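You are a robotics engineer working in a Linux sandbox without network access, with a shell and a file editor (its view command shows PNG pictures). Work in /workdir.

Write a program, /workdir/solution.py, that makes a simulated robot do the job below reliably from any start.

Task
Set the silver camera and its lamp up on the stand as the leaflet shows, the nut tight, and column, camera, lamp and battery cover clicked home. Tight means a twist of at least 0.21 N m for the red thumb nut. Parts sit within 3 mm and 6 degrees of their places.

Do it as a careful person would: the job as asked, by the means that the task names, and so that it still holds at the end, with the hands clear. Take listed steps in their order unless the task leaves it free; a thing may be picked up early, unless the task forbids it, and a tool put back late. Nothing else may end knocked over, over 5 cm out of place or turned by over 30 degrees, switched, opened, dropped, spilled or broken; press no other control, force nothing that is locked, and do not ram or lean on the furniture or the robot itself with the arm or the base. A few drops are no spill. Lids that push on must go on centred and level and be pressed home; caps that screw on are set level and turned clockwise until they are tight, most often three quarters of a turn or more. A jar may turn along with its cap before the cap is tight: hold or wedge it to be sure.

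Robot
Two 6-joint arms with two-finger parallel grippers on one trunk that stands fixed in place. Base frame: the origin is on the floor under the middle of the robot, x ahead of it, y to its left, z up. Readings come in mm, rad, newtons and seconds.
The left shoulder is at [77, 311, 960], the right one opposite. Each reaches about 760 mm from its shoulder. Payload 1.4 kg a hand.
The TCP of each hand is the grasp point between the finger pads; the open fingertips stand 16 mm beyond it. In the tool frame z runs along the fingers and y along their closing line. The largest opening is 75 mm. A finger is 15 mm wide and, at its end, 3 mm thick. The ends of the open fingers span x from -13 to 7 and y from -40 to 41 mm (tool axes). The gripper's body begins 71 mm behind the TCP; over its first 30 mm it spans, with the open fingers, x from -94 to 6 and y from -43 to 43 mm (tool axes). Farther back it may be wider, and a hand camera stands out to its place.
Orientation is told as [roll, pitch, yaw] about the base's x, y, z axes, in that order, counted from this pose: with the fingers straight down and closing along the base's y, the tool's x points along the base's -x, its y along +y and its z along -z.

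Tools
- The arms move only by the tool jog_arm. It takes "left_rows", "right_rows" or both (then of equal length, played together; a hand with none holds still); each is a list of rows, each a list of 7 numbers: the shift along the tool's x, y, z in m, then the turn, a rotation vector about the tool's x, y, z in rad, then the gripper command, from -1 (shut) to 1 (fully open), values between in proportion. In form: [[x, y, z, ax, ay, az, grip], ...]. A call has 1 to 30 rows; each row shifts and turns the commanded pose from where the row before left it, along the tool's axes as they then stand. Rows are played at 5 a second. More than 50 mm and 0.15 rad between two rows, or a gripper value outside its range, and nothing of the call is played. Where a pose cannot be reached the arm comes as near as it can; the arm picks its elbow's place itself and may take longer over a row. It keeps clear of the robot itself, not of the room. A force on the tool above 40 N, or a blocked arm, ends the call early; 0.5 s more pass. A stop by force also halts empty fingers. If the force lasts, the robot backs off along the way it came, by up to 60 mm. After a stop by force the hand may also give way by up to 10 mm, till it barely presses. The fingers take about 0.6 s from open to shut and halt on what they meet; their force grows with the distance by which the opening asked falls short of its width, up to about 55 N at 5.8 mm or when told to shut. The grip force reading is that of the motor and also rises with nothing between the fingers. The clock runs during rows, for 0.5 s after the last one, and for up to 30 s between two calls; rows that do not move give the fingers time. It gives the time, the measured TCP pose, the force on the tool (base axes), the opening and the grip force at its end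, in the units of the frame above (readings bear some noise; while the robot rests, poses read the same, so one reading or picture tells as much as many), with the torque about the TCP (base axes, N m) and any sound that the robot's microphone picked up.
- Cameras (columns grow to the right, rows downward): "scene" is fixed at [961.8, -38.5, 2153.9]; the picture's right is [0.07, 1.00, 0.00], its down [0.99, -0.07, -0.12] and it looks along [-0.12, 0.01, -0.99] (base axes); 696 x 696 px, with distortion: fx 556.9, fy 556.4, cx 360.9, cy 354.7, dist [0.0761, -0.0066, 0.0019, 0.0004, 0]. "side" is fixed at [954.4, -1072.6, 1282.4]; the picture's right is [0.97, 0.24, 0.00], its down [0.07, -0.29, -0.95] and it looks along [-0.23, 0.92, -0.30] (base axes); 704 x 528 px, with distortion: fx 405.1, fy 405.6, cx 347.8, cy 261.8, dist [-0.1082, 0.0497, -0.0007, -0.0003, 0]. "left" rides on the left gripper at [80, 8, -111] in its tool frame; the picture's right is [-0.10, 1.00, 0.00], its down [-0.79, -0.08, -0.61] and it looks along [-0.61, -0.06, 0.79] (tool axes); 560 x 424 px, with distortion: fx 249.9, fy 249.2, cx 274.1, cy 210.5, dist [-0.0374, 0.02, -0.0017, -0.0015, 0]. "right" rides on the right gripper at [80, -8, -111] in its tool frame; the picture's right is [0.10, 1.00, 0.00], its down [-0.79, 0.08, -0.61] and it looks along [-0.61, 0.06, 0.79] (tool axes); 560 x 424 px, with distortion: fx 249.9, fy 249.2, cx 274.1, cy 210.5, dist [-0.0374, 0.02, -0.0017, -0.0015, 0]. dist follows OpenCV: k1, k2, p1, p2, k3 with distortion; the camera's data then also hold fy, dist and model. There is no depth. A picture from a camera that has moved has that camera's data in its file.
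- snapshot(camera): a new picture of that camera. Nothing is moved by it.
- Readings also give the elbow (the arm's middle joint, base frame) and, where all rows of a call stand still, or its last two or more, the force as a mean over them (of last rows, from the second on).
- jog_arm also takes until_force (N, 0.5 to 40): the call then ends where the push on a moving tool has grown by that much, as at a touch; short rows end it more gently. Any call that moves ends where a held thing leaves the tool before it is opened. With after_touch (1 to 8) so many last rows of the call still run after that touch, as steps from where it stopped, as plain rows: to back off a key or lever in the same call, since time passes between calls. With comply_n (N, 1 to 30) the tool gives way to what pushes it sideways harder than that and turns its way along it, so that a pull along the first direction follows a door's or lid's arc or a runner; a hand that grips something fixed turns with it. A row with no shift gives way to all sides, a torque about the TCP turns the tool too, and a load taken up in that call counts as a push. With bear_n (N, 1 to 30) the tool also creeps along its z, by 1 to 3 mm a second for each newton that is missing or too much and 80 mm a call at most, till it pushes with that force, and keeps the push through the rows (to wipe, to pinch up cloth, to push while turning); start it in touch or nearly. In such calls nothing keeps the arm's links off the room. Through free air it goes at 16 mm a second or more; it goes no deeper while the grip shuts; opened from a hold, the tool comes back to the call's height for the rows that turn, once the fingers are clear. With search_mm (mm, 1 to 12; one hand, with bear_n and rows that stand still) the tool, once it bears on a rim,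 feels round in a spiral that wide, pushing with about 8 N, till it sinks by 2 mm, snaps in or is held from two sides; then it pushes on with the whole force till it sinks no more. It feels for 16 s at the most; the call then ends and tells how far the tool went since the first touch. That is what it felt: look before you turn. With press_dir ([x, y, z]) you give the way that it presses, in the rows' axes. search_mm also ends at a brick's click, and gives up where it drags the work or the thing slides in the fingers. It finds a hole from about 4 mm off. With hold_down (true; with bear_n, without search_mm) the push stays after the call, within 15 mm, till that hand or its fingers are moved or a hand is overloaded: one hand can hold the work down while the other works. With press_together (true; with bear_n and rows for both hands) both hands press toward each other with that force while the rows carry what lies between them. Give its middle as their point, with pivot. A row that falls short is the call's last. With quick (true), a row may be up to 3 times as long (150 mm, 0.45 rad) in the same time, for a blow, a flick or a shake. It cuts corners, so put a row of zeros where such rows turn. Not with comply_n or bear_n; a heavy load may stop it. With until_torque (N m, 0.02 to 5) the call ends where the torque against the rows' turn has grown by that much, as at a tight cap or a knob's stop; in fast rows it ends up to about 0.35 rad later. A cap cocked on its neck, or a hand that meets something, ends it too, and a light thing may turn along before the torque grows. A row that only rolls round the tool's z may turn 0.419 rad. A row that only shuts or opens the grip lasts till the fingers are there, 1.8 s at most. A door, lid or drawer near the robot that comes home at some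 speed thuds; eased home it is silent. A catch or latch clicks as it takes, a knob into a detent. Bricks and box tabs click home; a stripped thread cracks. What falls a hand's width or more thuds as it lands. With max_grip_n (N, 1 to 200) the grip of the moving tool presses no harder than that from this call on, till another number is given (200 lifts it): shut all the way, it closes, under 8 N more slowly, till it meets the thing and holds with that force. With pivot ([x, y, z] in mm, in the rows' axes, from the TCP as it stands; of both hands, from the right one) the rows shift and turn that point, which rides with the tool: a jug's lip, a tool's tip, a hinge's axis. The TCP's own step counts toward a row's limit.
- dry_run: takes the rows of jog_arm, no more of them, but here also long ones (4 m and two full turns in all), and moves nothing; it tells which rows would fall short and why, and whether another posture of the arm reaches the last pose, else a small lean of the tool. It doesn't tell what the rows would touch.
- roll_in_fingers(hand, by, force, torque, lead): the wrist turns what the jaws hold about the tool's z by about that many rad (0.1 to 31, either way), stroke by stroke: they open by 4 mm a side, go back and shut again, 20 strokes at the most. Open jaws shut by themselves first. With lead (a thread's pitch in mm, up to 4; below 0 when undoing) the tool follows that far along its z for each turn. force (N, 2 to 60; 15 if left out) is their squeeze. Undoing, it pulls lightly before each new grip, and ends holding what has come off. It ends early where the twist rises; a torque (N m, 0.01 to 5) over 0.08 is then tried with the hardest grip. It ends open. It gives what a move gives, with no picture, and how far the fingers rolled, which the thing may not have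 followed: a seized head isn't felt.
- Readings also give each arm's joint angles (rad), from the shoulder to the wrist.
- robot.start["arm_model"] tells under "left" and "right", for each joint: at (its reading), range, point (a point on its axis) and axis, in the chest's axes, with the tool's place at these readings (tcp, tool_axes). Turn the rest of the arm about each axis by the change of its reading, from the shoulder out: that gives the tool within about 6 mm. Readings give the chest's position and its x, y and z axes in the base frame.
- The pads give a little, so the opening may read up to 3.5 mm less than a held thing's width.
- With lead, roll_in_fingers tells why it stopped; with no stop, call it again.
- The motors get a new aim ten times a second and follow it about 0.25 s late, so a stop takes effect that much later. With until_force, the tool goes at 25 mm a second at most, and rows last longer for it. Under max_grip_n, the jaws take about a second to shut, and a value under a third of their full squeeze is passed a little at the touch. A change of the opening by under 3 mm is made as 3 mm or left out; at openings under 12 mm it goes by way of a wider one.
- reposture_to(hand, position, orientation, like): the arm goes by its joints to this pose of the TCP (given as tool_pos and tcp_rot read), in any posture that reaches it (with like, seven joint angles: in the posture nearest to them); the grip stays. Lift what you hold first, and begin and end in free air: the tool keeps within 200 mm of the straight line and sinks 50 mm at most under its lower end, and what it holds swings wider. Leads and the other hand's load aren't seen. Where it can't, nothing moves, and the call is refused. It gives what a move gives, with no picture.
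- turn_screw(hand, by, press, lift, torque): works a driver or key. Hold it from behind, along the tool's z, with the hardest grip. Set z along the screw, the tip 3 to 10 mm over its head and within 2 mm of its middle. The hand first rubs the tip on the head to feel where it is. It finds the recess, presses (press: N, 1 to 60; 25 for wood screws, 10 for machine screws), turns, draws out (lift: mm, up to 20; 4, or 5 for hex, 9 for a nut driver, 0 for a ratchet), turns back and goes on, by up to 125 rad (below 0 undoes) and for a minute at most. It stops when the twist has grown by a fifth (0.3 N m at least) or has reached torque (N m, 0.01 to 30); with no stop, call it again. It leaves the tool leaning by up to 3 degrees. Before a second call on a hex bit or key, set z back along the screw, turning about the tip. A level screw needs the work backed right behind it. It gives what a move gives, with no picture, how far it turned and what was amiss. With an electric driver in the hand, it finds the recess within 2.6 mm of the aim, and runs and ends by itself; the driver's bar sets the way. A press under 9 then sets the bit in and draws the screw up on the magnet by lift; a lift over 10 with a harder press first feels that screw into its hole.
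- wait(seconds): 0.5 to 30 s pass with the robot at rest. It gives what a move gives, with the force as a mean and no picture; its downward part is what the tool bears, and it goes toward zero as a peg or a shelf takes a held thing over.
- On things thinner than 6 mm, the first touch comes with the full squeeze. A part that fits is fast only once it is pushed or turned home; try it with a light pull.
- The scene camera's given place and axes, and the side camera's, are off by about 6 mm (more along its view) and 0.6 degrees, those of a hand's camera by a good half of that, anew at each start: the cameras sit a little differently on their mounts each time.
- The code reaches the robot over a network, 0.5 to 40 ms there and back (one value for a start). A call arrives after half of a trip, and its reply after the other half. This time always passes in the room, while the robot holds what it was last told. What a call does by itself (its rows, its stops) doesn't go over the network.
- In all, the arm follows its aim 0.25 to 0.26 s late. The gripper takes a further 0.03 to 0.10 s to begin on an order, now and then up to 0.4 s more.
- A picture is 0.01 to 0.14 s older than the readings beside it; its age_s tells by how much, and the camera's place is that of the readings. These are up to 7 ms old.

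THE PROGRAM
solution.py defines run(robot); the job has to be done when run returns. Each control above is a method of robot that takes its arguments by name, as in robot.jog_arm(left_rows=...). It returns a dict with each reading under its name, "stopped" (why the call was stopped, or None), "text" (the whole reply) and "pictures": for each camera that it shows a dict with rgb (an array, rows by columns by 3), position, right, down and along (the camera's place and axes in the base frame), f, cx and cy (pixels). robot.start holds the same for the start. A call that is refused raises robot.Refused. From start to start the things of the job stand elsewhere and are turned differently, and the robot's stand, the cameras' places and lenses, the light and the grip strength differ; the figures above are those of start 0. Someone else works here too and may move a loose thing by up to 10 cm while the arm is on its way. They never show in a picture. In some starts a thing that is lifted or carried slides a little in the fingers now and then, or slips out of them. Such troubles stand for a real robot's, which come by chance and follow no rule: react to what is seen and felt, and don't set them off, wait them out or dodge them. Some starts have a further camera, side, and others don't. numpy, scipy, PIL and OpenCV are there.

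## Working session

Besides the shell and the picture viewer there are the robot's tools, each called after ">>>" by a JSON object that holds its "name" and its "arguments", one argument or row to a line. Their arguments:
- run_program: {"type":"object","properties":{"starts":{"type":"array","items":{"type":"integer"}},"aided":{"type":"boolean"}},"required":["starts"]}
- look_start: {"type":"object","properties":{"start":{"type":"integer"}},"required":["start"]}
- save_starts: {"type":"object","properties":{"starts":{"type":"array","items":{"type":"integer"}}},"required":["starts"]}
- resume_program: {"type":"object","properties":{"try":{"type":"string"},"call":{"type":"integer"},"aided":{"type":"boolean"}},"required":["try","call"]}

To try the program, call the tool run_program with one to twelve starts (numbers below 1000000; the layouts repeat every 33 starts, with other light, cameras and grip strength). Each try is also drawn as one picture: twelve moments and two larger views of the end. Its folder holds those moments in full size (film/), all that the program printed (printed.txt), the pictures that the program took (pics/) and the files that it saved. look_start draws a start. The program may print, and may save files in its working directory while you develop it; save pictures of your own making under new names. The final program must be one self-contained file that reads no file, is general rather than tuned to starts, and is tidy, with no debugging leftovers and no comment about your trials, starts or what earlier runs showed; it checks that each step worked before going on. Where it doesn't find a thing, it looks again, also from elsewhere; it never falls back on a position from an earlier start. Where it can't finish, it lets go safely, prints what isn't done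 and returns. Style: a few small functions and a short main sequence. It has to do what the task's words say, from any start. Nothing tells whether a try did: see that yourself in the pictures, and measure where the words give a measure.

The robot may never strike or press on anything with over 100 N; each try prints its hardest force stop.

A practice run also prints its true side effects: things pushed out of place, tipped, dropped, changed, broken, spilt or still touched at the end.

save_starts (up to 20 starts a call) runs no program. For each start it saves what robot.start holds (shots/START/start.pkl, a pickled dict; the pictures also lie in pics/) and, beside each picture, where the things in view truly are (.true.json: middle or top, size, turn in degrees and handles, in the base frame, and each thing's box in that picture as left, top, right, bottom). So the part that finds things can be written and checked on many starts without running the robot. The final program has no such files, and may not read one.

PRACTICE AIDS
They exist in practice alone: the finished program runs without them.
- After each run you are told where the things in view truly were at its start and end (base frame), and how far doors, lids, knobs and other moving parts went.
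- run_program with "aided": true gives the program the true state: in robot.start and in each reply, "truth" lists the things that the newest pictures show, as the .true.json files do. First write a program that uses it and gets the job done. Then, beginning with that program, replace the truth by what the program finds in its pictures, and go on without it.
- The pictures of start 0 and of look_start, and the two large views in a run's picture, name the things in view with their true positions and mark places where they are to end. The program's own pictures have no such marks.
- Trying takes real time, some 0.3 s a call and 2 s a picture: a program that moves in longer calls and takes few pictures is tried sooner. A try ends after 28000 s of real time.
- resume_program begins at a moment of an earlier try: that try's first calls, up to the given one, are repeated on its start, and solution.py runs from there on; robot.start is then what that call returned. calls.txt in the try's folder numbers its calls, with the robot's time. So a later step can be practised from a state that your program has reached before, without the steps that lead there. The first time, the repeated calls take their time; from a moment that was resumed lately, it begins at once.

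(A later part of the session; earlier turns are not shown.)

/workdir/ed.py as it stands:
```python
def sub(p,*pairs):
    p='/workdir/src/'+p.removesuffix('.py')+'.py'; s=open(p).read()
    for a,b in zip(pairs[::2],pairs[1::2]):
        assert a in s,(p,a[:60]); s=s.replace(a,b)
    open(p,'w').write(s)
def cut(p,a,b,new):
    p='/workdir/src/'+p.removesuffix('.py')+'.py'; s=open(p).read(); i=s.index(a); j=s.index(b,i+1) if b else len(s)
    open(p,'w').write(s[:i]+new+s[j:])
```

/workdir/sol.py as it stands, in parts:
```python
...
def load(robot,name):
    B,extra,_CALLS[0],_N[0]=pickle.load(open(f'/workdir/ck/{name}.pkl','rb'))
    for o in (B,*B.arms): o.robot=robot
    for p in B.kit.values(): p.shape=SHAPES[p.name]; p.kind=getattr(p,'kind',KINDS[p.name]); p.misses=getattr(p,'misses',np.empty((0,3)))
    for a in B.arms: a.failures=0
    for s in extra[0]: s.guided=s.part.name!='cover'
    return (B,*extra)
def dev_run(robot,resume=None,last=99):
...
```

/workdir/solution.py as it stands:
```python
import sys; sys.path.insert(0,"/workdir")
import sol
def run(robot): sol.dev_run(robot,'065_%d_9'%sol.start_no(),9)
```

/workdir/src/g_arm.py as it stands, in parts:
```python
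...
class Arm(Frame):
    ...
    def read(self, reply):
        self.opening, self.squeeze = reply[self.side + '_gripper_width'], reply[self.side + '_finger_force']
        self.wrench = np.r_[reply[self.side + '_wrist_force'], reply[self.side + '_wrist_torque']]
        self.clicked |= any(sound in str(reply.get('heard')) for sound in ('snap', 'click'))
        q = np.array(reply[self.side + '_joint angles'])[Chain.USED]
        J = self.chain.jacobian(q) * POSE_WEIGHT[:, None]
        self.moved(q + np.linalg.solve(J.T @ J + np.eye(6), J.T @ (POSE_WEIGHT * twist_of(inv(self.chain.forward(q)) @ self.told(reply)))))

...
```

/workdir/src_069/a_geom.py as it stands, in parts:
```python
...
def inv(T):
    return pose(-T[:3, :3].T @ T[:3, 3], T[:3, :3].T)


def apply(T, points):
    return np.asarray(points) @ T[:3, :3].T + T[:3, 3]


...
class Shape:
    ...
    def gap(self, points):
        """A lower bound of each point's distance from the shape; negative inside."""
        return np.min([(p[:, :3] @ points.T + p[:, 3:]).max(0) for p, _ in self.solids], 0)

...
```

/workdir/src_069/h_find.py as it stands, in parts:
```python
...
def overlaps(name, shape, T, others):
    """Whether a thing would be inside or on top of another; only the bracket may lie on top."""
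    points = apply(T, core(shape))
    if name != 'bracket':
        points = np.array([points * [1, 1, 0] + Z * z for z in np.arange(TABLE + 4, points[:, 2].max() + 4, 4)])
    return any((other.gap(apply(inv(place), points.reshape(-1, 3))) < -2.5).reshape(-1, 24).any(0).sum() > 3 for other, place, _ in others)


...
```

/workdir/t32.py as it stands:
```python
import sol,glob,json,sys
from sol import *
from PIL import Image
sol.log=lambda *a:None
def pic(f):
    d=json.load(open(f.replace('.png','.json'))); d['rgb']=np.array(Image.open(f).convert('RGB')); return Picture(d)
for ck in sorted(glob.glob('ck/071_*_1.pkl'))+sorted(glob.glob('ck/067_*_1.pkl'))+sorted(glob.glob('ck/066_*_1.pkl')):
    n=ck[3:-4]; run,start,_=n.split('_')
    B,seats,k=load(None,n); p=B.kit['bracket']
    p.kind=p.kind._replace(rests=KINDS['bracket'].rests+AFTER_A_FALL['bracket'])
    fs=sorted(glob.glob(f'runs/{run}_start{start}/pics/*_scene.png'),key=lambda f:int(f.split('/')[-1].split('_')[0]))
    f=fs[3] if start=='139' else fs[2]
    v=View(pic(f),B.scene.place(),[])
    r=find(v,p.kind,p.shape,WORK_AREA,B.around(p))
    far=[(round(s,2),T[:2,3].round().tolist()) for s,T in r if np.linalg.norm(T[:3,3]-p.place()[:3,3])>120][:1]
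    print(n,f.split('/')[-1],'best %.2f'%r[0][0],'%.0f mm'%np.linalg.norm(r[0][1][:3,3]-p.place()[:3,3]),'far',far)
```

View /workdir/v/a.png

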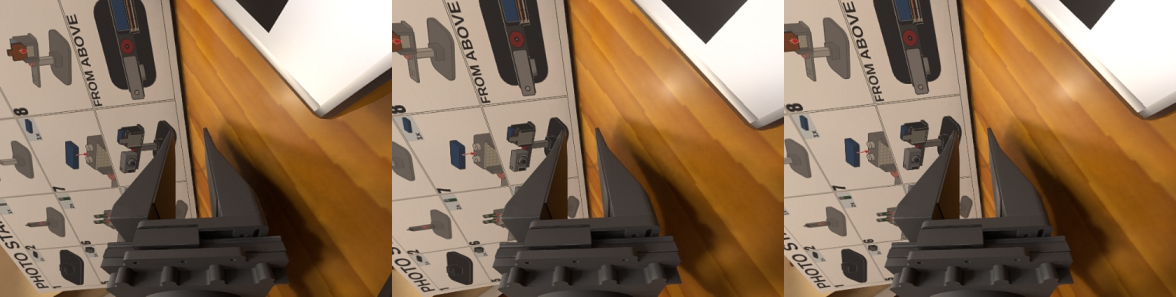

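```bash
cd /workdir && python - <<'E'
from ed import *
sub('h_find','''    """Whether a thing would be inside or on top of another; only the bracket may lie on top."""
''','''    """Whether a thing would be inside or on top of another. The bracket may lie on top, but not along the leaflet, whose margin looks like it."""
''',
"""    return any((other.gap(apply(inv(place), points.reshape(-1, 3))) < -2.5).reshape(-1, 24).any(0).sum() > 3 for other, place, _ in others)
""","""    gaps = [other.gap(apply(inv(place), points.reshape(-1, 3))) - 35 * (name == 'bracket' and other is SHAPES['leaflet']) for other, place, _ in others]
    return any((gap < -2.5).reshape(-1, 24).any(0).sum() > 3 for gap in gaps)
""")
s=open('sol.py').read()
s=s.replace("    for a in B.arms: a.failures=0\n","    for a in B.arms: a.failures=0\n    B.scenery=[(next(SHAPES[n] for n in BYSTANDERS if SHAPES[n].corners.shape==sh.corners.shape and np.allclose(SHAPES[n].corners,sh.corners)),T) for sh,T in B.scenery]\n")
open('sol.py','w').write(s)
E
grep -n "def gap" -A12 src/a_geom.py; python t32.py 2>&1 | tail -20 | sed 's/np.float64//'
```

```text
174:    def gap(self, points):
175-        """A lower bound of each point's distance from the shape; negative inside."""
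176-        return np.min([(p[:, :3] @ points.T + p[:, 3:]).max(0) for p, _ in self.solids], 0)
177-
178-    def edge_points(self, index, fraction, eye):
179-        """Points on edges as the eye sees them: a rounded edge lies a little inside the sharp one."""
180-        a, b, n1, n2 = self.a[index], self.b[index], self.n1[index], self.n2[index]
181-        points = a + fraction[:, None] * (b - a)
182-        ray = eye - points
183-        both = ((n1 * ray).sum(1) > 0) & ((n2 * ray).sum(1) > 0)
184-        rim = unit(np.cross(b - a, ray))
185-        rim *= np.sign((rim * (n1 + n2)).sum(1))[:, None]
186-        return points + self.bevel[index, None] * (np.where(both[:, None], unit(n1 + n2), rim) - n1 - n2), ~both
071_139_1 139_scene.png best 0.68 11 mm far [((0.41), [298.0, 131.0])]
071_140_1 008_scene.png best 0.61 3 mm far [((0.52), [300.0, -158.0])]
071_141_1 008_scene.png best 0.72 4 mm far [((0.44), [319.0, 114.0])]
071_142_1 008_scene.png best 0.66 3 mm far [((0.35), [304.0, 3.0])]
071_143_1 008_scene.png best 0.65 3 mm far []
071_144_1 008_scene.png best 0.61 14 mm far []
067_119_1 008_scene.png best 0.83 2 mm far [((0.34), [588.0, 58.0])]
067_123_1 008_scene.png best 0.64 17 mm far [((0.41), [312.0, -179.0])]
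067_124_1 008_scene.png best 0.66 6 mm far []
067_125_1 008_scene.png best 0.66 3 mm far [((0.51), [302.0, 63.0])]
067_126_1 008_scene.png best 0.67 7 mm far [((0.28), [294.0, -113.0])]
067_127_1 008_scene.png best 0.72 7 mm far []
066_117_1 008_scene.png best 0.68 11 mm far []
066_118_1 008_scene.png best 0.66 3 mm far []
066_119_1 008_scene.png best 0.79 9 mm far []
066_120_1 008_scene.png best 0.65 3 mm far [((0.37), [304.0, 183.0])]
066_121_1 008_scene.png best 0.62 3 mm far []
066_122_1 008_scene.png best 0.78 1 mm far [((0.29), [274.0, 468.0])]
```

```bash
cd /workdir && ls && cat build.py && cat stub.sh && ls HOOK 2>&1; python build.py && wc -l solution.py && python -c "import ast;ast.parse(open('solution.py').read())"
```

```text
G1.pkl
G2_1.pkl
G2_2.pkl
__pycache__
ba.py
ba0.pkl
ba1.pkl
ba2_1.pkl
ba2_2.pkl
base.py
build.py
built_v1.py
ck
det.py
dev.py
ed.py
final.py
good_069.py
lg.sh
m.py
mem.txt
mont.py
o1
o2
p1.py
p2.py
p3.py
pics
plot.py
rect.py
runs
shapes0.py
shots
sol.py
solution.py
src
src_069
st.sh
start0
stub.sh
t.py
t1.py
t10.py
t11.py
t12.py
t13.py
t14.py
t15.py
t16.py
t2.py
t20.py
t21.py
t3.py
t30.py
t31.py
t32.py
t4.py
t5.py
t6.py
t7.py
t8.py
t9.py
tab.py
tr.sh
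v
"""build.py [dev]: join the modules into solution.py, without the development logging."""
import ast,glob,sys,re
text='\n\n'.join(open(f).read().strip('\n')+'\n' for f in sorted(glob.glob('/workdir/src/[a-y]_*.py')))
def is_log(n):
    if isinstance(n,ast.Expr) and isinstance(n.value,ast.Call) and getattr(n.value.func,'id','') in('log','debug_picture'): return True
    return isinstance(n,ast.If) and not n.orelse and all(map(is_log,n.body))
drop=set()
for n in ast.walk(ast.parse(text)):
    if isinstance(n,ast.stmt) and is_log(n): drop|=set(range(n.lineno,n.end_lineno+1))
text='\n'.join(l for i,l in enumerate(text.split('\n'),1) if i not in drop).replace('; first = len(felt)','')
text=open('/workdir/src/header.txt').read()+text
names={n.id for n in ast.walk(ast.parse(text)) if isinstance(n,ast.Name)}
assert not names&{'log','sc','debug_picture','_CALLS','VERBOSE','open'},names&{'log','sc','debug_picture','_CALLS','VERBOSE','open'}
open('/workdir/final.py','w').write(text)
if 'keep' not in sys.argv: open('/workdir/solution.py','w').write(text)
print(len(text.split('\n')),'lines')
#!/bin/bash
# stub.sh [checkpoint] : development stub
printf 'import sys; sys.path.insert(0,"/workdir")\nimport sol\ndef run(robot): sol.dev_run(robot,%s,%s)\n' "${1:-None}" "${2:-99}" > /workdir/solution.py
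ls: cannot access 'HOOK': No such file or directory
2498 lines
2497 solution.py
```

>>> {"name": "run_program", "arguments": {
  "starts": [145,146,147,148,149,150]
}}

```text
start 145: the program ran to its end; ended at 1684 s after 968 calls; force stops 0; side effects: none; picture: runs/082_start145/film.png
truly, at the start (base frame, mm): photo stand foot middle [439.0, 112.0, 782.0], turned -92.0 degrees; camera bracket middle [288.0, 124.0, 780.0], turned 132.0 degrees; green battery middle [479.0, -40.0, 785.0], turned -46.0 degrees; green battery middle [258.0, -122.0, 785.0], turned -137.0 degrees; amber filter middle [318.0, -105.0, 807.0], turned -90.0 degrees; white diffuser middle [321.0, -195.0, 816.0], turned -90.0 degrees; square column middle [399.0, -90.0, 831.0], turned -90.0 degrees; red thumb nut middle [376.0, 291.0, 768.0], turned 148.0 degrees; silver camera middle [461.0, 286.0, 790.0], turned -69.0 degrees; black photo lamp middle [279.0, 283.0, 795.0], turned -86.0 degrees; blue battery cover middle [248.0, 408.0, 766.0], turned -144.0 degrees; blue washing bowl middle [440.0, -380.0, 801.0], turned 0.0 degrees; bracket rest middle [310.0, 75.0, 767.0], turned -79.0 degrees; camera parts holder middle [355.0, -150.0, 771.0], turned -90.0 degrees; photo stand leaflet middle [505.0, 578.0, 893.0], turned -48.0 degrees; side plate middle [660.0, 290.0, 789.0], turned -25.0 degrees
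truly, at the end (base frame, mm): photo stand foot middle [438.0, 112.0, 782.0], turned -92.0 degrees; camera bracket middle [438.0, 112.0, 891.0], turned -91.0 degrees; green battery middle [438.0, 67.0, 944.0], turned -35.0 degrees; green battery middle [437.0, 37.0, 944.0], turned 168.0 degrees; amber filter middle [417.0, 52.0, 938.0], turned -91.0 degrees; white diffuser middle [409.0, 53.0, 946.0], turned -90.0 degrees; square column middle [438.0, 112.0, 837.0], turned -91.0 degrees; red thumb nut middle [438.0, 112.0, 900.0], turned -150.0 degrees; silver camera middle [432.0, 180.0, 921.0], turned -91.0 degrees; black photo lamp middle [428.0, 52.0, 926.0], turned -90.0 degrees; blue battery cover middle [437.0, 52.0, 968.0], turned -90.0 degrees; blue washing bowl middle [440.0, -380.0, 801.0], turned 0.0 degrees; camera parts holder middle [355.0, -150.0, 771.0], turned -90.0 degrees; bracket rest middle [310.0, 75.0, 767.0], turned -79.0 degrees; photo stand leaflet middle [505.0, 578.0, 893.0], turned -48.0 degrees
Trouble: the battery is not seen where it was.
The camera and its lamp are set up.

start 146: the program ran to its end; ended at 2010 s after 1252 calls; force stops 0; side effects: none; picture: runs/082_start146/film.png
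truly, at the start (base frame, mm): photo stand foot middle [528.0, 28.0, 782.0], turned -90.0 degrees; camera bracket middle [389.0, 54.0, 782.0], turned -95.0 degrees; green battery middle [560.0, -204.0, 785.0], turned -129.0 degrees; green battery middle [372.0, -318.0, 785.0], turned -9.0 degrees; amber filter middle [405.0, -130.0, 807.0], turned -90.0 degrees; white diffuser middle [408.0, -220.0, 816.0], turned -90.0 degrees; square column middle [486.0, -115.0, 831.0], turned -90.0 degrees; red thumb nut middle [453.0, 209.0, 768.0], turned 111.0 degrees; silver camera middle [547.0, 198.0, 782.0], turned -176.0 degrees; black photo lamp middle [442.0, 290.0, 795.0], turned -90.0 degrees; blue battery cover middle [358.0, 252.0, 766.0], turned -142.0 degrees; blue washing bowl middle [540.0, -430.0, 801.0], turned 0.0 degrees; photo stand leaflet middle [604.0, 534.0, 893.0], turned -48.0 degrees; camera parts holder middle [441.0, -175.0, 771.0], turned -90.0 degrees
truly, at the end (base frame, mm): photo stand foot middle [528.0, 28.0, 782.0], turned -90.0 degrees; camera bracket middle [528.0, 28.0, 891.0], turned -90.0 degrees; green battery middle [528.0, -17.0, 944.0], turned -139.0 degrees; green battery middle [528.0, -47.0, 944.0], turned -54.0 degrees; amber filter middle [509.0, -32.0, 938.0], turned -89.0 degrees; white diffuser middle [500.0, -33.0, 946.0], turned -89.0 degrees; square column middle [528.0, 28.0, 837.0], turned -91.0 degrees; red thumb nut middle [528.0, 28.0, 900.0], turned 39.0 degrees; silver camera middle [520.0, 96.0, 921.0], turned -90.0 degrees; black photo lamp middle [519.0, -32.0, 926.0], turned -89.0 degrees; blue battery cover middle [528.0, -32.0, 968.0], turned -89.0 degrees; camera parts holder middle [441.0, -175.0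, 771.0], turned -90.0 degrees; blue washing bowl middle [540.0, -430.0, 801.0], turned 0.0 degrees; bracket rest middle [389.0, 54.0, 767.0], turned -95.0 degrees; photo stand leaflet middle [604.0, 534.0, 893.0], turned -48.0 degrees
Trouble: the fingers do not get round the nut.
Trouble: the battery is not seen where it was.
Trouble: the cover is not seen where it was.
Trouble: the cover is not home.
The camera and its lamp are set up.

start 147: the program ran to its end; ended at 1725 s after 1021 calls; force stops 0; side effects: none; picture: runs/082_start147/film.png
truly, at the start (base frame, mm): photo stand foot middle [418.0, -65.0, 782.0], turned -71.0 degrees; camera bracket middle [251.0, 52.0, 777.0], turned 92.0 degrees; green battery middle [479.0, -192.0, 785.0], turned 91.0 degrees; green battery middle [244.0, -262.0, 785.0], turned -58.0 degrees; amber filter middle [320.0, -303.0, 807.0], turned -84.0 degrees; white diffuser middle [332.0, -393.0, 816.0], turned -84.0 degrees; square column middle [399.0, -280.0, 831.0], turned -84.0 degrees; red thumb nut middle [480.0, -287.0, 768.0], turned -87.0 degrees; silver camera middle [471.0, 105.0, 790.0], turned -98.0 degrees; black photo lamp middle [336.0, 100.0, 784.0], turned -155.0 degrees; blue battery cover middle [244.0, 248.0, 766.0], turned -100.0 degrees; bracket rest middle [291.0, -90.0, 767.0], turned -90.0 degrees; camera parts holder middle [361.0, -344.0, 771.0], turned -84.0 degrees; glass cake dome middle [670.0, -230.0, 862.0], turned 0.0 degrees; blue washing bowl middle [440.0, -580.0, 801.0], turned 0.0 degrees; photo stand leaflet middle [505.0, 378.0, 893.0], turned -48.0 degrees
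truly, at the end (base frame, mm): photo stand foot middle [418.0, -65.0, 782.0], turned -71.0 degrees; camera bracket middle [418.0, -65.0, 891.0], turned -69.0 degrees; amber filter middle [421.0, -128.0, 938.0], turned -69.0 degrees; white diffuser middle [414.0, -131.0, 946.0], turned -69.0 degrees; square column middle [418.0, -65.0, 837.0], turned 109.0 degrees; red thumb nut middle [418.0, -65.0, 900.0], turned -81.0 degrees; silver camera middle [387.0, -3.0, 921.0], turned -70.0 degrees; black photo lamp middle [431.0, -124.0, 926.0], turned -69.0 degrees; blue battery cover middle [439.0, -121.0, 968.0], turned 111.0 degrees; camera parts holder middle [361.0, -344.0, 771.0], turned -84.0 degrees; photo stand leaflet middle [505.0, 378.0, 893.0], turned -48.0 degrees; blue washing bowl middle [440.0, -580.0, 801.0], turned 0.0 degrees; bracket rest middle [296.0, -91.0, 767.0], turned -93.0 degrees
Trouble: the bracket cannot be brought to its place as it lay.
The camera and its lamp are set up.

start 148: the program ran to its end; ended at 1495 s after 888 calls; force stops 0; side effects: none; picture: runs/082_start148/film.png
truly, at the start (base frame, mm): photo stand foot middle [437.0, 20.0, 782.0], turned -85.0 degrees; camera bracket middle [276.0, -1.0, 782.0], turned -87.0 degrees; green battery middle [357.0, -127.0, 785.0], turned -30.0 degrees; green battery middle [320.0, -130.0, 785.0], turned -104.0 degrees; amber filter middle [269.0, -215.0, 807.0], turned -90.0 degrees; white diffuser middle [271.0, -305.0, 816.0], turned -90.0 degrees; square column middle [350.0, -200.0, 831.0], turned -90.0 degrees; red thumb nut middle [365.0, 145.0, 768.0], turned -91.0 degrees; silver camera middle [463.0, 193.0, 790.0], turned -85.0 degrees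; black photo lamp middle [395.0, 235.0, 795.0], turned -93.0 degrees; blue battery cover middle [281.0, 199.0, 766.0], turned -115.0 degrees; camera parts holder middle [305.0, -260.0, 771.0], turned -90.0 degrees; bracket rest middle [279.0, 17.0, 767.0], turned -93.0 degrees; glass cake dome middle [670.0, -130.0, 862.0], turned 0.0 degrees; photo stand leaflet middle [505.0, 478.0, 893.0], turned -48.0 degrees; side plate middle [660.0, 190.0, 789.0], turned -25.0 degrees
truly, at the end (base frame, mm): photo stand foot middle [437.0, 21.0, 782.0], turned -85.0 degrees; camera bracket middle [437.0, 21.0, 891.0], turned -84.0 degrees; green battery middle [442.0, -24.0, 944.0], turned -13.0 degrees; green battery middle [445.0, -54.0, 944.0], turned -106.0 degrees; amber filter middle [423.0, -42.0, 938.0], turned -84.0 degrees; white diffuser middle [415.0, -43.0, 946.0], turned -84.0 degrees; square column middle [437.0, 21.0, 837.0], turned -85.0 degrees; red thumb nut middle [437.0, 21.0, 900.0], turned 158.0 degrees; silver camera middle [422.0, 88.0, 921.0], turned -85.0 degrees; black photo lamp middle [435.0, -40.0, 926.0], turned -84.0 degrees; blue battery cover middle [444.0, -39.0, 968.0], turned 96.0 degrees; camera parts holder middle [305.0, -260.0, 771.0], turned -90.0 degrees; photo stand leaflet middle [505.0, 478.0, 893.0], turned -48.0 degrees; blue washing bowl middle [440.0, -480.0, 801.0], turned 0.0 degrees; bracket rest middle [279.0, 17.0, 767.0], turned -93.0 degrees
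Trouble: the lamp is not seen where it was.
The camera and its lamp are set up.

start 149: the program ran to its end; ended at 1597 s after 945 calls; force stops 0; side effects: none; picture: runs/082_start149/film.png
truly, at the start (base frame, mm): photo stand foot middle [502.0, 100.0, 782.0], turned -94.0 degrees; camera bracket middle [381.0, 107.0, 782.0], turned -91.0 degrees; green battery middle [338.0, -127.0, 785.0], turned 168.0 degrees; green battery middle [572.0, -132.0, 785.0], turned 111.0 degrees; amber filter middle [410.0, -97.0, 807.0], turned -79.0 degrees; white diffuser middle [430.0, -185.0, 816.0], turned -79.0 degrees; square column middle [486.0, -67.0, 831.0], turned -79.0 degrees; red thumb nut middle [401.0, 247.0, 768.0], turned -73.0 degrees; silver camera middle [545.0, 278.0, 782.0], turned 56.0 degrees; black photo lamp middle [379.0, 332.0, 795.0], turned -107.0 degrees; blue battery cover middle [349.0, 434.0, 766.0], turned -63.0 degrees; bracket rest middle [381.0, 107.0, 767.0], turned -91.0 degrees; blue washing bowl middle [540.0, -380.0, 801.0], turned 0.0 degrees; camera parts holder middle [454.0, -135.0, 771.0], turned -79.0 degrees
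truly, at the end (base frame, mm): photo stand foot middle [502.0, 100.0, 782.0], turned -94.0 degrees; camera bracket middle [502.0, 100.0, 891.0], turned -92.0 degrees; green battery middle [500.0, 56.0, 944.0], turned -171.0 degrees; green battery middle [498.0, 25.0, 944.0], turned 159.0 degrees; amber filter middle [479.0, 42.0, 938.0], turned -92.0 degrees; white diffuser middle [471.0, 41.0, 946.0], turned -92.0 degrees; square column middle [502.0, 100.0, 837.0], turned -94.0 degrees; red thumb nut middle [502.0, 100.0, 900.0], turned 168.0 degrees; silver camera middle [498.0, 169.0, 921.0], turned -93.0 degrees; black photo lamp middle [490.0, 41.0, 926.0], turned -92.0 degrees; blue battery cover middle [499.0, 40.0, 968.0], turned -92.0 degrees; blue washing bowl middle [540.0, -380.0, 801.0], turned 0.0 degrees; bracket rest middle [381.0, 107.0, 767.0], turned -91.0 degrees; camera parts holder middle [454.0, -135.0, 771.0], turned -79.0 degrees
The camera and its lamp are set up.

start 150: the program ran to its end; ended at 1839 s after 1154 calls; force stops 2, the hardest at 51 N; side effects: none; picture: runs/082_start150/film.png
truly, at the start (base frame, mm): photo stand foot middle [540.0, 31.0, 782.0], turned -93.0 degrees; camera bracket middle [381.0, 63.0, 778.0], turned -124.0 degrees; green battery middle [416.0, -297.0, 785.0], turned 76.0 degrees; green battery middle [329.0, -119.0, 767.0], turned -107.0 degrees; amber filter middle [405.0, -130.0, 807.0], turned -90.0 degrees; white diffuser middle [408.0, -220.0, 816.0], turned -90.0 degrees; square column middle [486.0, -115.0, 831.0], turned -90.0 degrees; red thumb nut middle [338.0, 296.0, 768.0], turned -168.0 degrees; silver camera middle [545.0, 225.0, 782.0], turned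 136.0 degrees; black photo lamp middle [380.0, 223.0, 784.0], turned -6.0 degrees; blue battery cover middle [351.0, 393.0, 766.0], turned -81.0 degrees; bracket rest middle [397.0, 36.0, 767.0], turned -100.0 degrees; blue washing bowl middle [540.0, -430.0, 801.0], turned 0.0 degrees; camera parts holder middle [441.0, -175.0, 771.0], turned -90.0 degrees
truly, at the end (base frame, mm): photo stand foot middle [539.0, 31.0, 782.0], turned -93.0 degrees; camera bracket middle [539.0, 31.0, 891.0], turned -93.0 degrees; green battery middle [536.0, -44.0, 944.0], turned 23.0 degrees; green battery middle [537.0, -14.0, 944.0], turned 34.0 degrees; amber filter middle [516.0, -28.0, 938.0], turned -93.0 degrees; white diffuser middle [508.0, -28.0, 946.0], turned -92.0 degrees; square column middle [539.0, 31.0, 837.0], turned -94.0 degrees; red thumb nut middle [539.0, 31.0, 900.0], turned -159.0 degrees; silver camera middle [535.0, 100.0, 921.0], turned -92.0 degrees; black photo lamp middle [528.0, -28.0, 926.0], turned -92.0 degrees; blue battery cover middle [537.0, -29.0, 968.0], turned -92.0 degrees; camera parts holder middle [441.0, -175.0, 771.0], turned -90.0 degrees; blue washing bowl middle [540.0, -430.0, 801.0], turned 0.0 degrees; photo stand leaflet middle [605.0, 528.0, 893.0], turned -48.0 degrees; bracket rest middle [397.0, 36.0, 767.0], turned -100.0 degrees
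Trouble: the fingers do not get round the nut.
Trouble: the fingers do not get round the lamp.
Trouble: the fingers do not get round the battery.
The camera and its lamp are set up.
```

View /workdir/runs/082_start150/film.png

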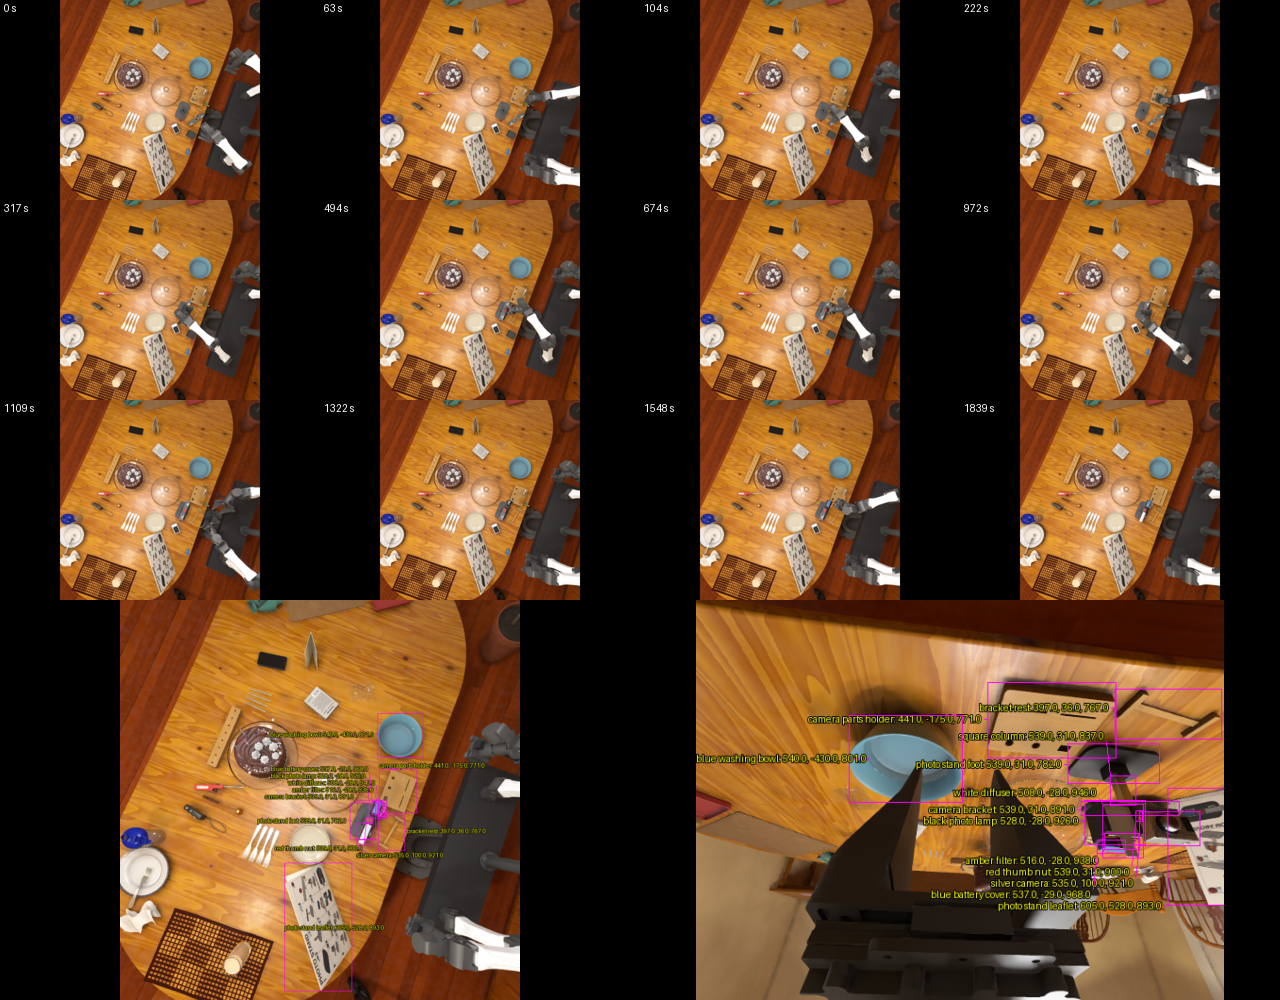

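```bash
cd /workdir && cp solution.py good_082.py && rm -rf src_082 && cp -r src src_082 && ls runs/082_start150 && grep -n -i "stop" runs/082_start150/calls.txt | head -20; head -5 runs/082_start150/calls.txt
```

```text
calls.txt
film
film.png
pics
printed.txt
solution.py
1 0.7 s snapshot
2 7.9 s reposture_to
3 12.4 s jog_arm
4 13.1 s reposture_to
5 16.5 s jog_arm
```

```bash
cd /workdir && awk '{$1="";$2="";$3=""; print}' runs/082_start150/calls.txt | sort | uniq -c | sort -rn | head; cat runs/082_start150/printed.txt; ls runs/082_start150/pics | wc -l
```

```text
    885    jog_arm
    172    snapshot
     96    reposture_to
Trouble: the fingers do not get round the nut.
Trouble: the fingers do not get round the lamp.
Trouble: the fingers do not get round the battery.
The camera and its lamp are set up.
352
```

>>> {"name": "run_program", "arguments": {
  "starts": [151,152,153,154,155,156]
}}

```text
start 151: the program ran to its end; ended at 1672 s after 981 calls; force stops 0; side effects: none; picture: runs/083_start151/film.png
truly, at the start (base frame, mm): photo stand foot middle [505.0, 39.0, 782.0], turned -92.0 degrees; camera bracket middle [391.0, 60.0, 782.0], turned -90.0 degrees; green battery middle [546.0, -256.0, 785.0], turned 45.0 degrees; green battery middle [348.0, -78.0, 785.0], turned 75.0 degrees; amber filter middle [405.0, -130.0, 807.0], turned -90.0 degrees; white diffuser middle [408.0, -220.0, 816.0], turned -90.0 degrees; square column middle [486.0, -115.0, 831.0], turned -90.0 degrees; red thumb nut middle [339.0, 304.0, 768.0], turned 109.0 degrees; silver camera middle [519.0, 232.0, 782.0], turned 76.0 degrees; black photo lamp middle [420.0, 228.0, 784.0], turned 167.0 degrees; blue battery cover middle [338.0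, 192.0, 766.0], turned 103.0 degrees; bracket rest middle [391.0, 60.0, 767.0], turned -90.0 degrees; blue washing bowl middle [540.0, -430.0, 801.0], turned 0.0 degrees; camera parts holder middle [441.0, -175.0, 771.0], turned -90.0 degrees
truly, at the end (base frame, mm): photo stand foot middle [505.0, 39.0, 782.0], turned -92.0 degrees; camera bracket middle [505.0, 39.0, 891.0], turned -90.0 degrees; green battery middle [504.0, -36.0, 944.0], turned 137.0 degrees; green battery middle [504.0, -6.0, 944.0], turned 46.0 degrees; amber filter middle [485.0, -20.0, 938.0], turned -90.0 degrees; white diffuser middle [477.0, -21.0, 946.0], turned -90.0 degrees; square column middle [505.0, 39.0, 837.0], turned -92.0 degrees; red thumb nut middle [505.0, 39.0, 900.0], turned 92.0 degrees; silver camera middle [498.0, 107.0, 921.0], turned -90.0 degrees; black photo lamp middle [495.0, -21.0, 926.0], turned -90.0 degrees; blue battery cover middle [504.0, -21.0, 968.0], turned 90.0 degrees; camera parts holder middle [441.0, -175.0, 771.0], turned -90.0 degrees; blue washing bowl middle [540.0, -430.0, 801.0], turned 0.0 degrees; bracket rest middle [391.0, 60.0, 767.0], turned -90.0 degrees; photo stand leaflet middle [605.0, 528.0, 893.0], turned -48.0 degrees
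Trouble: the battery is not seen where it was.
The camera and its lamp are set up.

start 152: the program ran to its end; ended at 2920 s after 1424 calls; force stops 0; side effects: none; picture: runs/083_start152/film.png
truly, at the start (base frame, mm): photo stand foot middle [541.0, -84.0, 782.0], turned -90.0 degrees; camera bracket middle [429.0, -98.0, 782.0], turned -85.0 degrees; green battery middle [504.0, -441.0, 785.0], turned 43.0 degrees; green battery middle [584.0, -198.0, 785.0], turned 98.0 degrees; amber filter middle [432.0, -274.0, 807.0], turned -86.0 degrees; white diffuser middle [441.0, -364.0, 816.0], turned -86.0 degrees; square column middle [512.0, -254.0, 831.0], turned -86.0 degrees; red thumb nut middle [405.0, 36.0, 768.0], turned 7.0 degrees; silver camera middle [624.0, 85.0, 782.0], turned 84.0 degrees; black photo lamp middle [451.0, 116.0, 795.0], turned -81.0 degrees; blue battery cover middle [550.0, 73.0, 766.0], turned -114.0 degrees; photo stand leaflet middle [655.0, 378.0, 893.0], turned -48.0 degrees; camera parts holder middle [471.0, -317.0, 771.0], turned -86.0 degrees; blue washing bowl middle [590.0, -580.0, 801.0], turned 0.0 degrees
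truly, at the end (base frame, mm): photo stand foot middle [540.0, -84.0, 782.0], turned -90.0 degrees; camera bracket middle [540.0, -85.0, 891.0], turned -89.0 degrees; green battery middle [541.0, -130.0, 944.0], turned 38.0 degrees; green battery middle [541.0, -160.0, 944.0], turned -128.0 degrees; amber filter middle [521.0, -145.0, 938.0], turned -89.0 degrees; white diffuser middle [513.0, -145.0, 946.0], turned -89.0 degrees; square column middle [540.0, -84.0, 837.0], turned -90.0 degrees; red thumb nut middle [540.0, -84.0, 900.0], turned -86.0 degrees; silver camera middle [658.0, -6.0, 782.0], turned 17.0 degrees; black photo lamp middle [532.0, -145.0, 926.0], turned -89.0 degrees; blue battery cover middle [541.0, -145.0, 968.0], turned -89.0 degrees; camera parts holder middle [471.0, -317.0, 771.0], turned -86.0 degrees; bracket rest middle [429.0, -98.0, 767.0], turned -85.0 degrees; photo stand leaflet middle [655.0, 378.0, 893.0], turned -48.0 degrees
Trouble: the battery is not seen where it was.
Trouble: the battery is not seen where it was.
Trouble: the battery is not seen where it was.
Trouble: the camera cannot be brought to its place as it lay.
Trouble: the left arm was stopped.
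Trouble: the camera has left the fingers.
Trouble: the camera cannot be brought to its place as it lay.
Trouble: the camera cannot be brought to its place as it lay.
Trouble: the camera cannot be brought to its place as it lay.
Trouble: the camera cannot be brought to its place as it lay.
Trouble: the camera cannot be brought to its place as it lay.
Trouble: the camera cannot be brought to its place as it lay.
Trouble: the camera cannot be brought to its place as it lay.
Trouble: the camera cannot be brought to its place as it lay.
Trouble: the camera cannot be brought to its place as it lay.
Not done: the camera.

start 153: the program ran to its end; ended at 1635 s after 972 calls; force stops 0; side effects: none; picture: runs/083_start153/film.png
truly, at the start (base frame, mm): photo stand foot middle [529.0, 49.0, 782.0], turned -89.0 degrees; camera bracket middle [365.0, 34.0, 782.0], turned -115.0 degrees; green battery middle [329.0, -147.0, 785.0], turned -133.0 degrees; green battery middle [546.0, -104.0, 785.0], turned -101.0 degrees; amber filter middle [404.0, -146.0, 807.0], turned -95.0 degrees; white diffuser middle [400.0, -236.0, 816.0], turned -95.0 degrees; square column middle [487.0, -138.0, 831.0], turned -95.0 degrees; red thumb nut middle [339.0, 190.0, 768.0], turned -161.0 degrees; silver camera middle [559.0, 186.0, 782.0], turned -172.0 degrees; black photo lamp middle [410.0, 218.0, 784.0], turned -93.0 degrees; blue battery cover middle [360.0, 310.0, 766.0], turned -114.0 degrees; bracket rest middle [363.0, 44.0, 767.0], turned -89.0 degrees; blue washing bowl middle [540.0, -430.0, 801.0], turned 0.0 degrees; camera parts holder middle [437.0, -194.0, 771.0], turned -95.0 degrees; photo stand leaflet middle [605.0, 528.0, 893.0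], turned -48.0 degrees
truly, at the end (base frame, mm): photo stand foot middle [529.0, 50.0, 782.0], turned -89.0 degrees; camera bracket middle [529.0, 50.0, 891.0], turned -87.0 degrees; green battery middle [531.0, 4.0, 944.0], turned 161.0 degrees; green battery middle [533.0, -25.0, 944.0], turned -143.0 degrees; amber filter middle [512.0, -11.0, 938.0], turned -88.0 degrees; white diffuser middle [504.0, -11.0, 946.0], turned -87.0 degrees; square column middle [529.0, 50.0, 837.0], turned -89.0 degrees; red thumb nut middle [529.0, 50.0, 900.0], turned 126.0 degrees; silver camera middle [518.0, 117.0, 921.0], turned -88.0 degrees; black photo lamp middle [523.0, -11.0, 926.0], turned -87.0 degrees; blue battery cover middle [532.0, -10.0, 968.0], turned -87.0 degrees; camera parts holder middle [437.0, -194.0, 771.0], turned -95.0 degrees; blue washing bowl middle [540.0, -430.0, 801.0], turned 0.0 degrees; photo stand leaflet middle [605.0, 528.0, 893.0], turned -48.0 degrees; bracket rest middle [363.0, 44.0, 767.0], turned -89.0 degrees
The camera and its lamp are set up.

start 154: the program ran to its end; ended at 1491 s after 927 calls; force stops 0; side effects: none; picture: runs/083_start154/film.png
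truly, at the start (base frame, mm): photo stand foot middle [403.0, -15.0, 782.0], turned -98.0 degrees; camera bracket middle [278.0, 28.0, 782.0], turned -96.0 degrees; green battery middle [246.0, -100.0, 785.0], turned -129.0 degrees; green battery middle [461.0, -183.0, 785.0], turned 12.0 degrees; amber filter middle [289.0, -186.0, 807.0], turned -97.0 degrees; white diffuser middle [281.0, -276.0, 816.0], turned -97.0 degrees; square column middle [372.0, -182.0, 831.0], turned -97.0 degrees; red thumb nut middle [356.0, 118.0, 768.0], turned -49.0 degrees; silver camera middle [453.0, 187.0, 790.0], turned -82.0 degrees; black photo lamp middle [263.0, 186.0, 795.0], turned -96.0 degrees; blue battery cover middle [251.0, 292.0, 766.0], turned -91.0 degrees; bracket rest middle [278.0, 28.0, 767.0], turned -96.0 degrees; camera parts holder middle [319.0, -236.0, 771.0], turned -97.0 degrees; glass cake dome middle [670.0, -130.0, 862.0], turned 0.0 degrees; photo stand leaflet middle [505.0, 478.0, 893.0], turned -48.0 degrees; side plate middle [660.0, 190.0, 789.0], turned -25.0 degrees
truly, at the end (base frame, mm): photo stand foot middle [403.0, -15.0, 782.0], turned -98.0 degrees; camera bracket middle [403.0, -15.0, 891.0], turned -97.0 degrees; green battery middle [398.0, -60.0, 944.0], turned -140.0 degrees; amber filter middle [376.0, -73.0, 938.0], turned 84.0 degrees; white diffuser middle [368.0, -71.0, 946.0], turned -96.0 degrees; square column middle [403.0, -15.0, 837.0], turned -99.0 degrees; red thumb nut middle [403.0, -15.0, 900.0], turned -12.0 degrees; silver camera middle [404.0, 53.0, 921.0], turned -96.0 degrees; black photo lamp middle [387.0, -74.0, 926.0], turned -96.0 degrees; blue battery cover middle [396.0, -75.0, 968.0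], turned 83.0 degrees; camera parts holder middle [319.0, -236.0, 771.0], turned -97.0 degrees; photo stand leaflet middle [505.0, 478.0, 893.0], turned -48.0 degrees; blue washing bowl middle [440.0, -480.0, 801.0], turned 0.0 degrees; bracket rest middle [278.0, 29.0, 767.0], turned -97.0 degrees
The camera and its lamp are set up.

start 155: the program ran to its end; ended at 1600 s after 997 calls; force stops 0; side effects: none; picture: runs/083_start155/film.png
truly, at the start (base frame, mm): photo stand foot middle [529.0, -6.0, 782.0], turned -87.0 degrees; camera bracket middle [404.0, 60.0, 782.0], turned -95.0 degrees; green battery middle [438.0, -68.0, 785.0], turned 130.0 degrees; green battery middle [567.0, -242.0, 785.0], turned 34.0 degrees; amber filter middle [381.0, -183.0, 807.0], turned -81.0 degrees; white diffuser middle [398.0, -271.0, 816.0], turned -81.0 degrees; square column middle [459.0, -155.0, 831.0], turned -81.0 degrees; red thumb nut middle [487.0, 144.0, 768.0], turned 84.0 degrees; silver camera middle [575.0, 207.0, 790.0], turned -87.0 degrees; black photo lamp middle [459.0, 239.0, 795.0], turned -90.0 degrees; blue battery cover middle [360.0, 283.0, 766.0], turned 90.0 degrees; blue washing bowl middle [540.0, -480.0, 801.0], turned 0.0 degrees; camera parts holder middle [424.0, -222.0, 771.0], turned -81.0 degrees; photo stand leaflet middle [605.0, 478.0, 893.0], turned -48.0 degrees
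truly, at the end (base frame, mm): photo stand foot middle [529.0, -6.0, 782.0], turned -87.0 degrees; camera bracket middle [529.0, -6.0, 891.0], turned -85.0 degrees; green battery middle [533.0, -51.0, 944.0], turned 149.0 degrees; green battery middle [535.0, -81.0, 944.0], turned 83.0 degrees; amber filter middle [514.0, -68.0, 938.0], turned -85.0 degrees; white diffuser middle [506.0, -67.0, 946.0], turned -85.0 degrees; square column middle [529.0, -6.0, 837.0], turned -87.0 degrees; red thumb nut middle [529.0, -6.0, 900.0], turned -3.0 degrees; silver camera middle [516.0, 61.0, 921.0], turned -85.0 degrees; black photo lamp middle [525.0, -66.0, 926.0], turned -85.0 degrees; blue battery cover middle [534.0, -66.0, 968.0], turned 95.0 degrees; camera parts holder middle [424.0, -222.0, 771.0], turned -81.0 degrees; blue washing bowl middle [540.0, -480.0, 801.0], turned 0.0 degrees; photo stand leaflet middle [605.0, 478.0, 893.0], turned -48.0 degrees; bracket rest middle [397.0, 70.0, 767.0], turned -89.0 degrees
Trouble: the diffuser has slid in the fingers.
The camera and its lamp are set up.

start 156: the program ran to its end; ended at 1548 s after 922 calls; force stops 0; side effects: none; picture: runs/083_start156/film.png
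truly, at the start (base frame, mm): photo stand foot middle [492.0, -65.0, 782.0], turned -87.0 degrees; camera bracket middle [339.0, -8.0, 768.0], turned -95.0 degrees; green battery middle [362.0, -338.0, 785.0], turned 162.0 degrees; green battery middle [592.0, -212.0, 785.0], turned 169.0 degrees; amber filter middle [425.0, -259.0, 807.0], turned -91.0 degrees; white diffuser middle [427.0, -349.0, 816.0], turned -91.0 degrees; square column middle [507.0, -245.0, 831.0], turned -91.0 degrees; red thumb nut middle [585.0, -161.0, 768.0], turned -2.0 degrees; silver camera middle [538.0, 103.0, 782.0], turned -14.0 degrees; black photo lamp middle [380.0, 183.0, 795.0], turned -94.0 degrees; blue battery cover middle [362.0, 270.0, 766.0], turned -111.0 degrees; bracket rest middle [374.0, -47.0, 767.0], turned -100.0 degrees; camera parts holder middle [461.0, -304.0, 771.0], turned -91.0 degrees; blue washing bowl middle [540.0, -530.0, 801.0], turned 0.0 degrees
truly, at the end (base frame, mm): photo stand foot middle [492.0, -65.0, 782.0], turned -87.0 degrees; camera bracket middle [492.0, -65.0, 891.0], turned -85.0 degrees; green battery middle [496.0, -110.0, 944.0], turned -102.0 degrees; green battery middle [498.0, -140.0, 944.0], turned 124.0 degrees; amber filter middle [478.0, -127.0, 938.0], turned -85.0 degrees; white diffuser middle [469.0, -127.0, 946.0], turned -85.0 degrees; square column middle [492.0, -65.0, 837.0], turned -87.0 degrees; red thumb nut middle [492.0, -65.0, 900.0], turned -116.0 degrees; silver camera middle [479.0, 2.0, 921.0], turned -85.0 degrees; black photo lamp middle [488.0, -126.0, 926.0], turned -85.0 degrees; blue battery cover middle [497.0, -125.0, 968.0], turned -85.0 degrees; camera parts holder middle [461.0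, -304.0, 771.0], turned -91.0 degrees; photo stand leaflet middle [605.0, 428.0, 893.0], turned -48.0 degrees; blue washing bowl middle [540.0, -530.0, 801.0], turned 0.0 degrees; bracket rest middle [375.0, -47.0, 767.0], turned -100.0 degrees
The camera and its lamp are set up.
```

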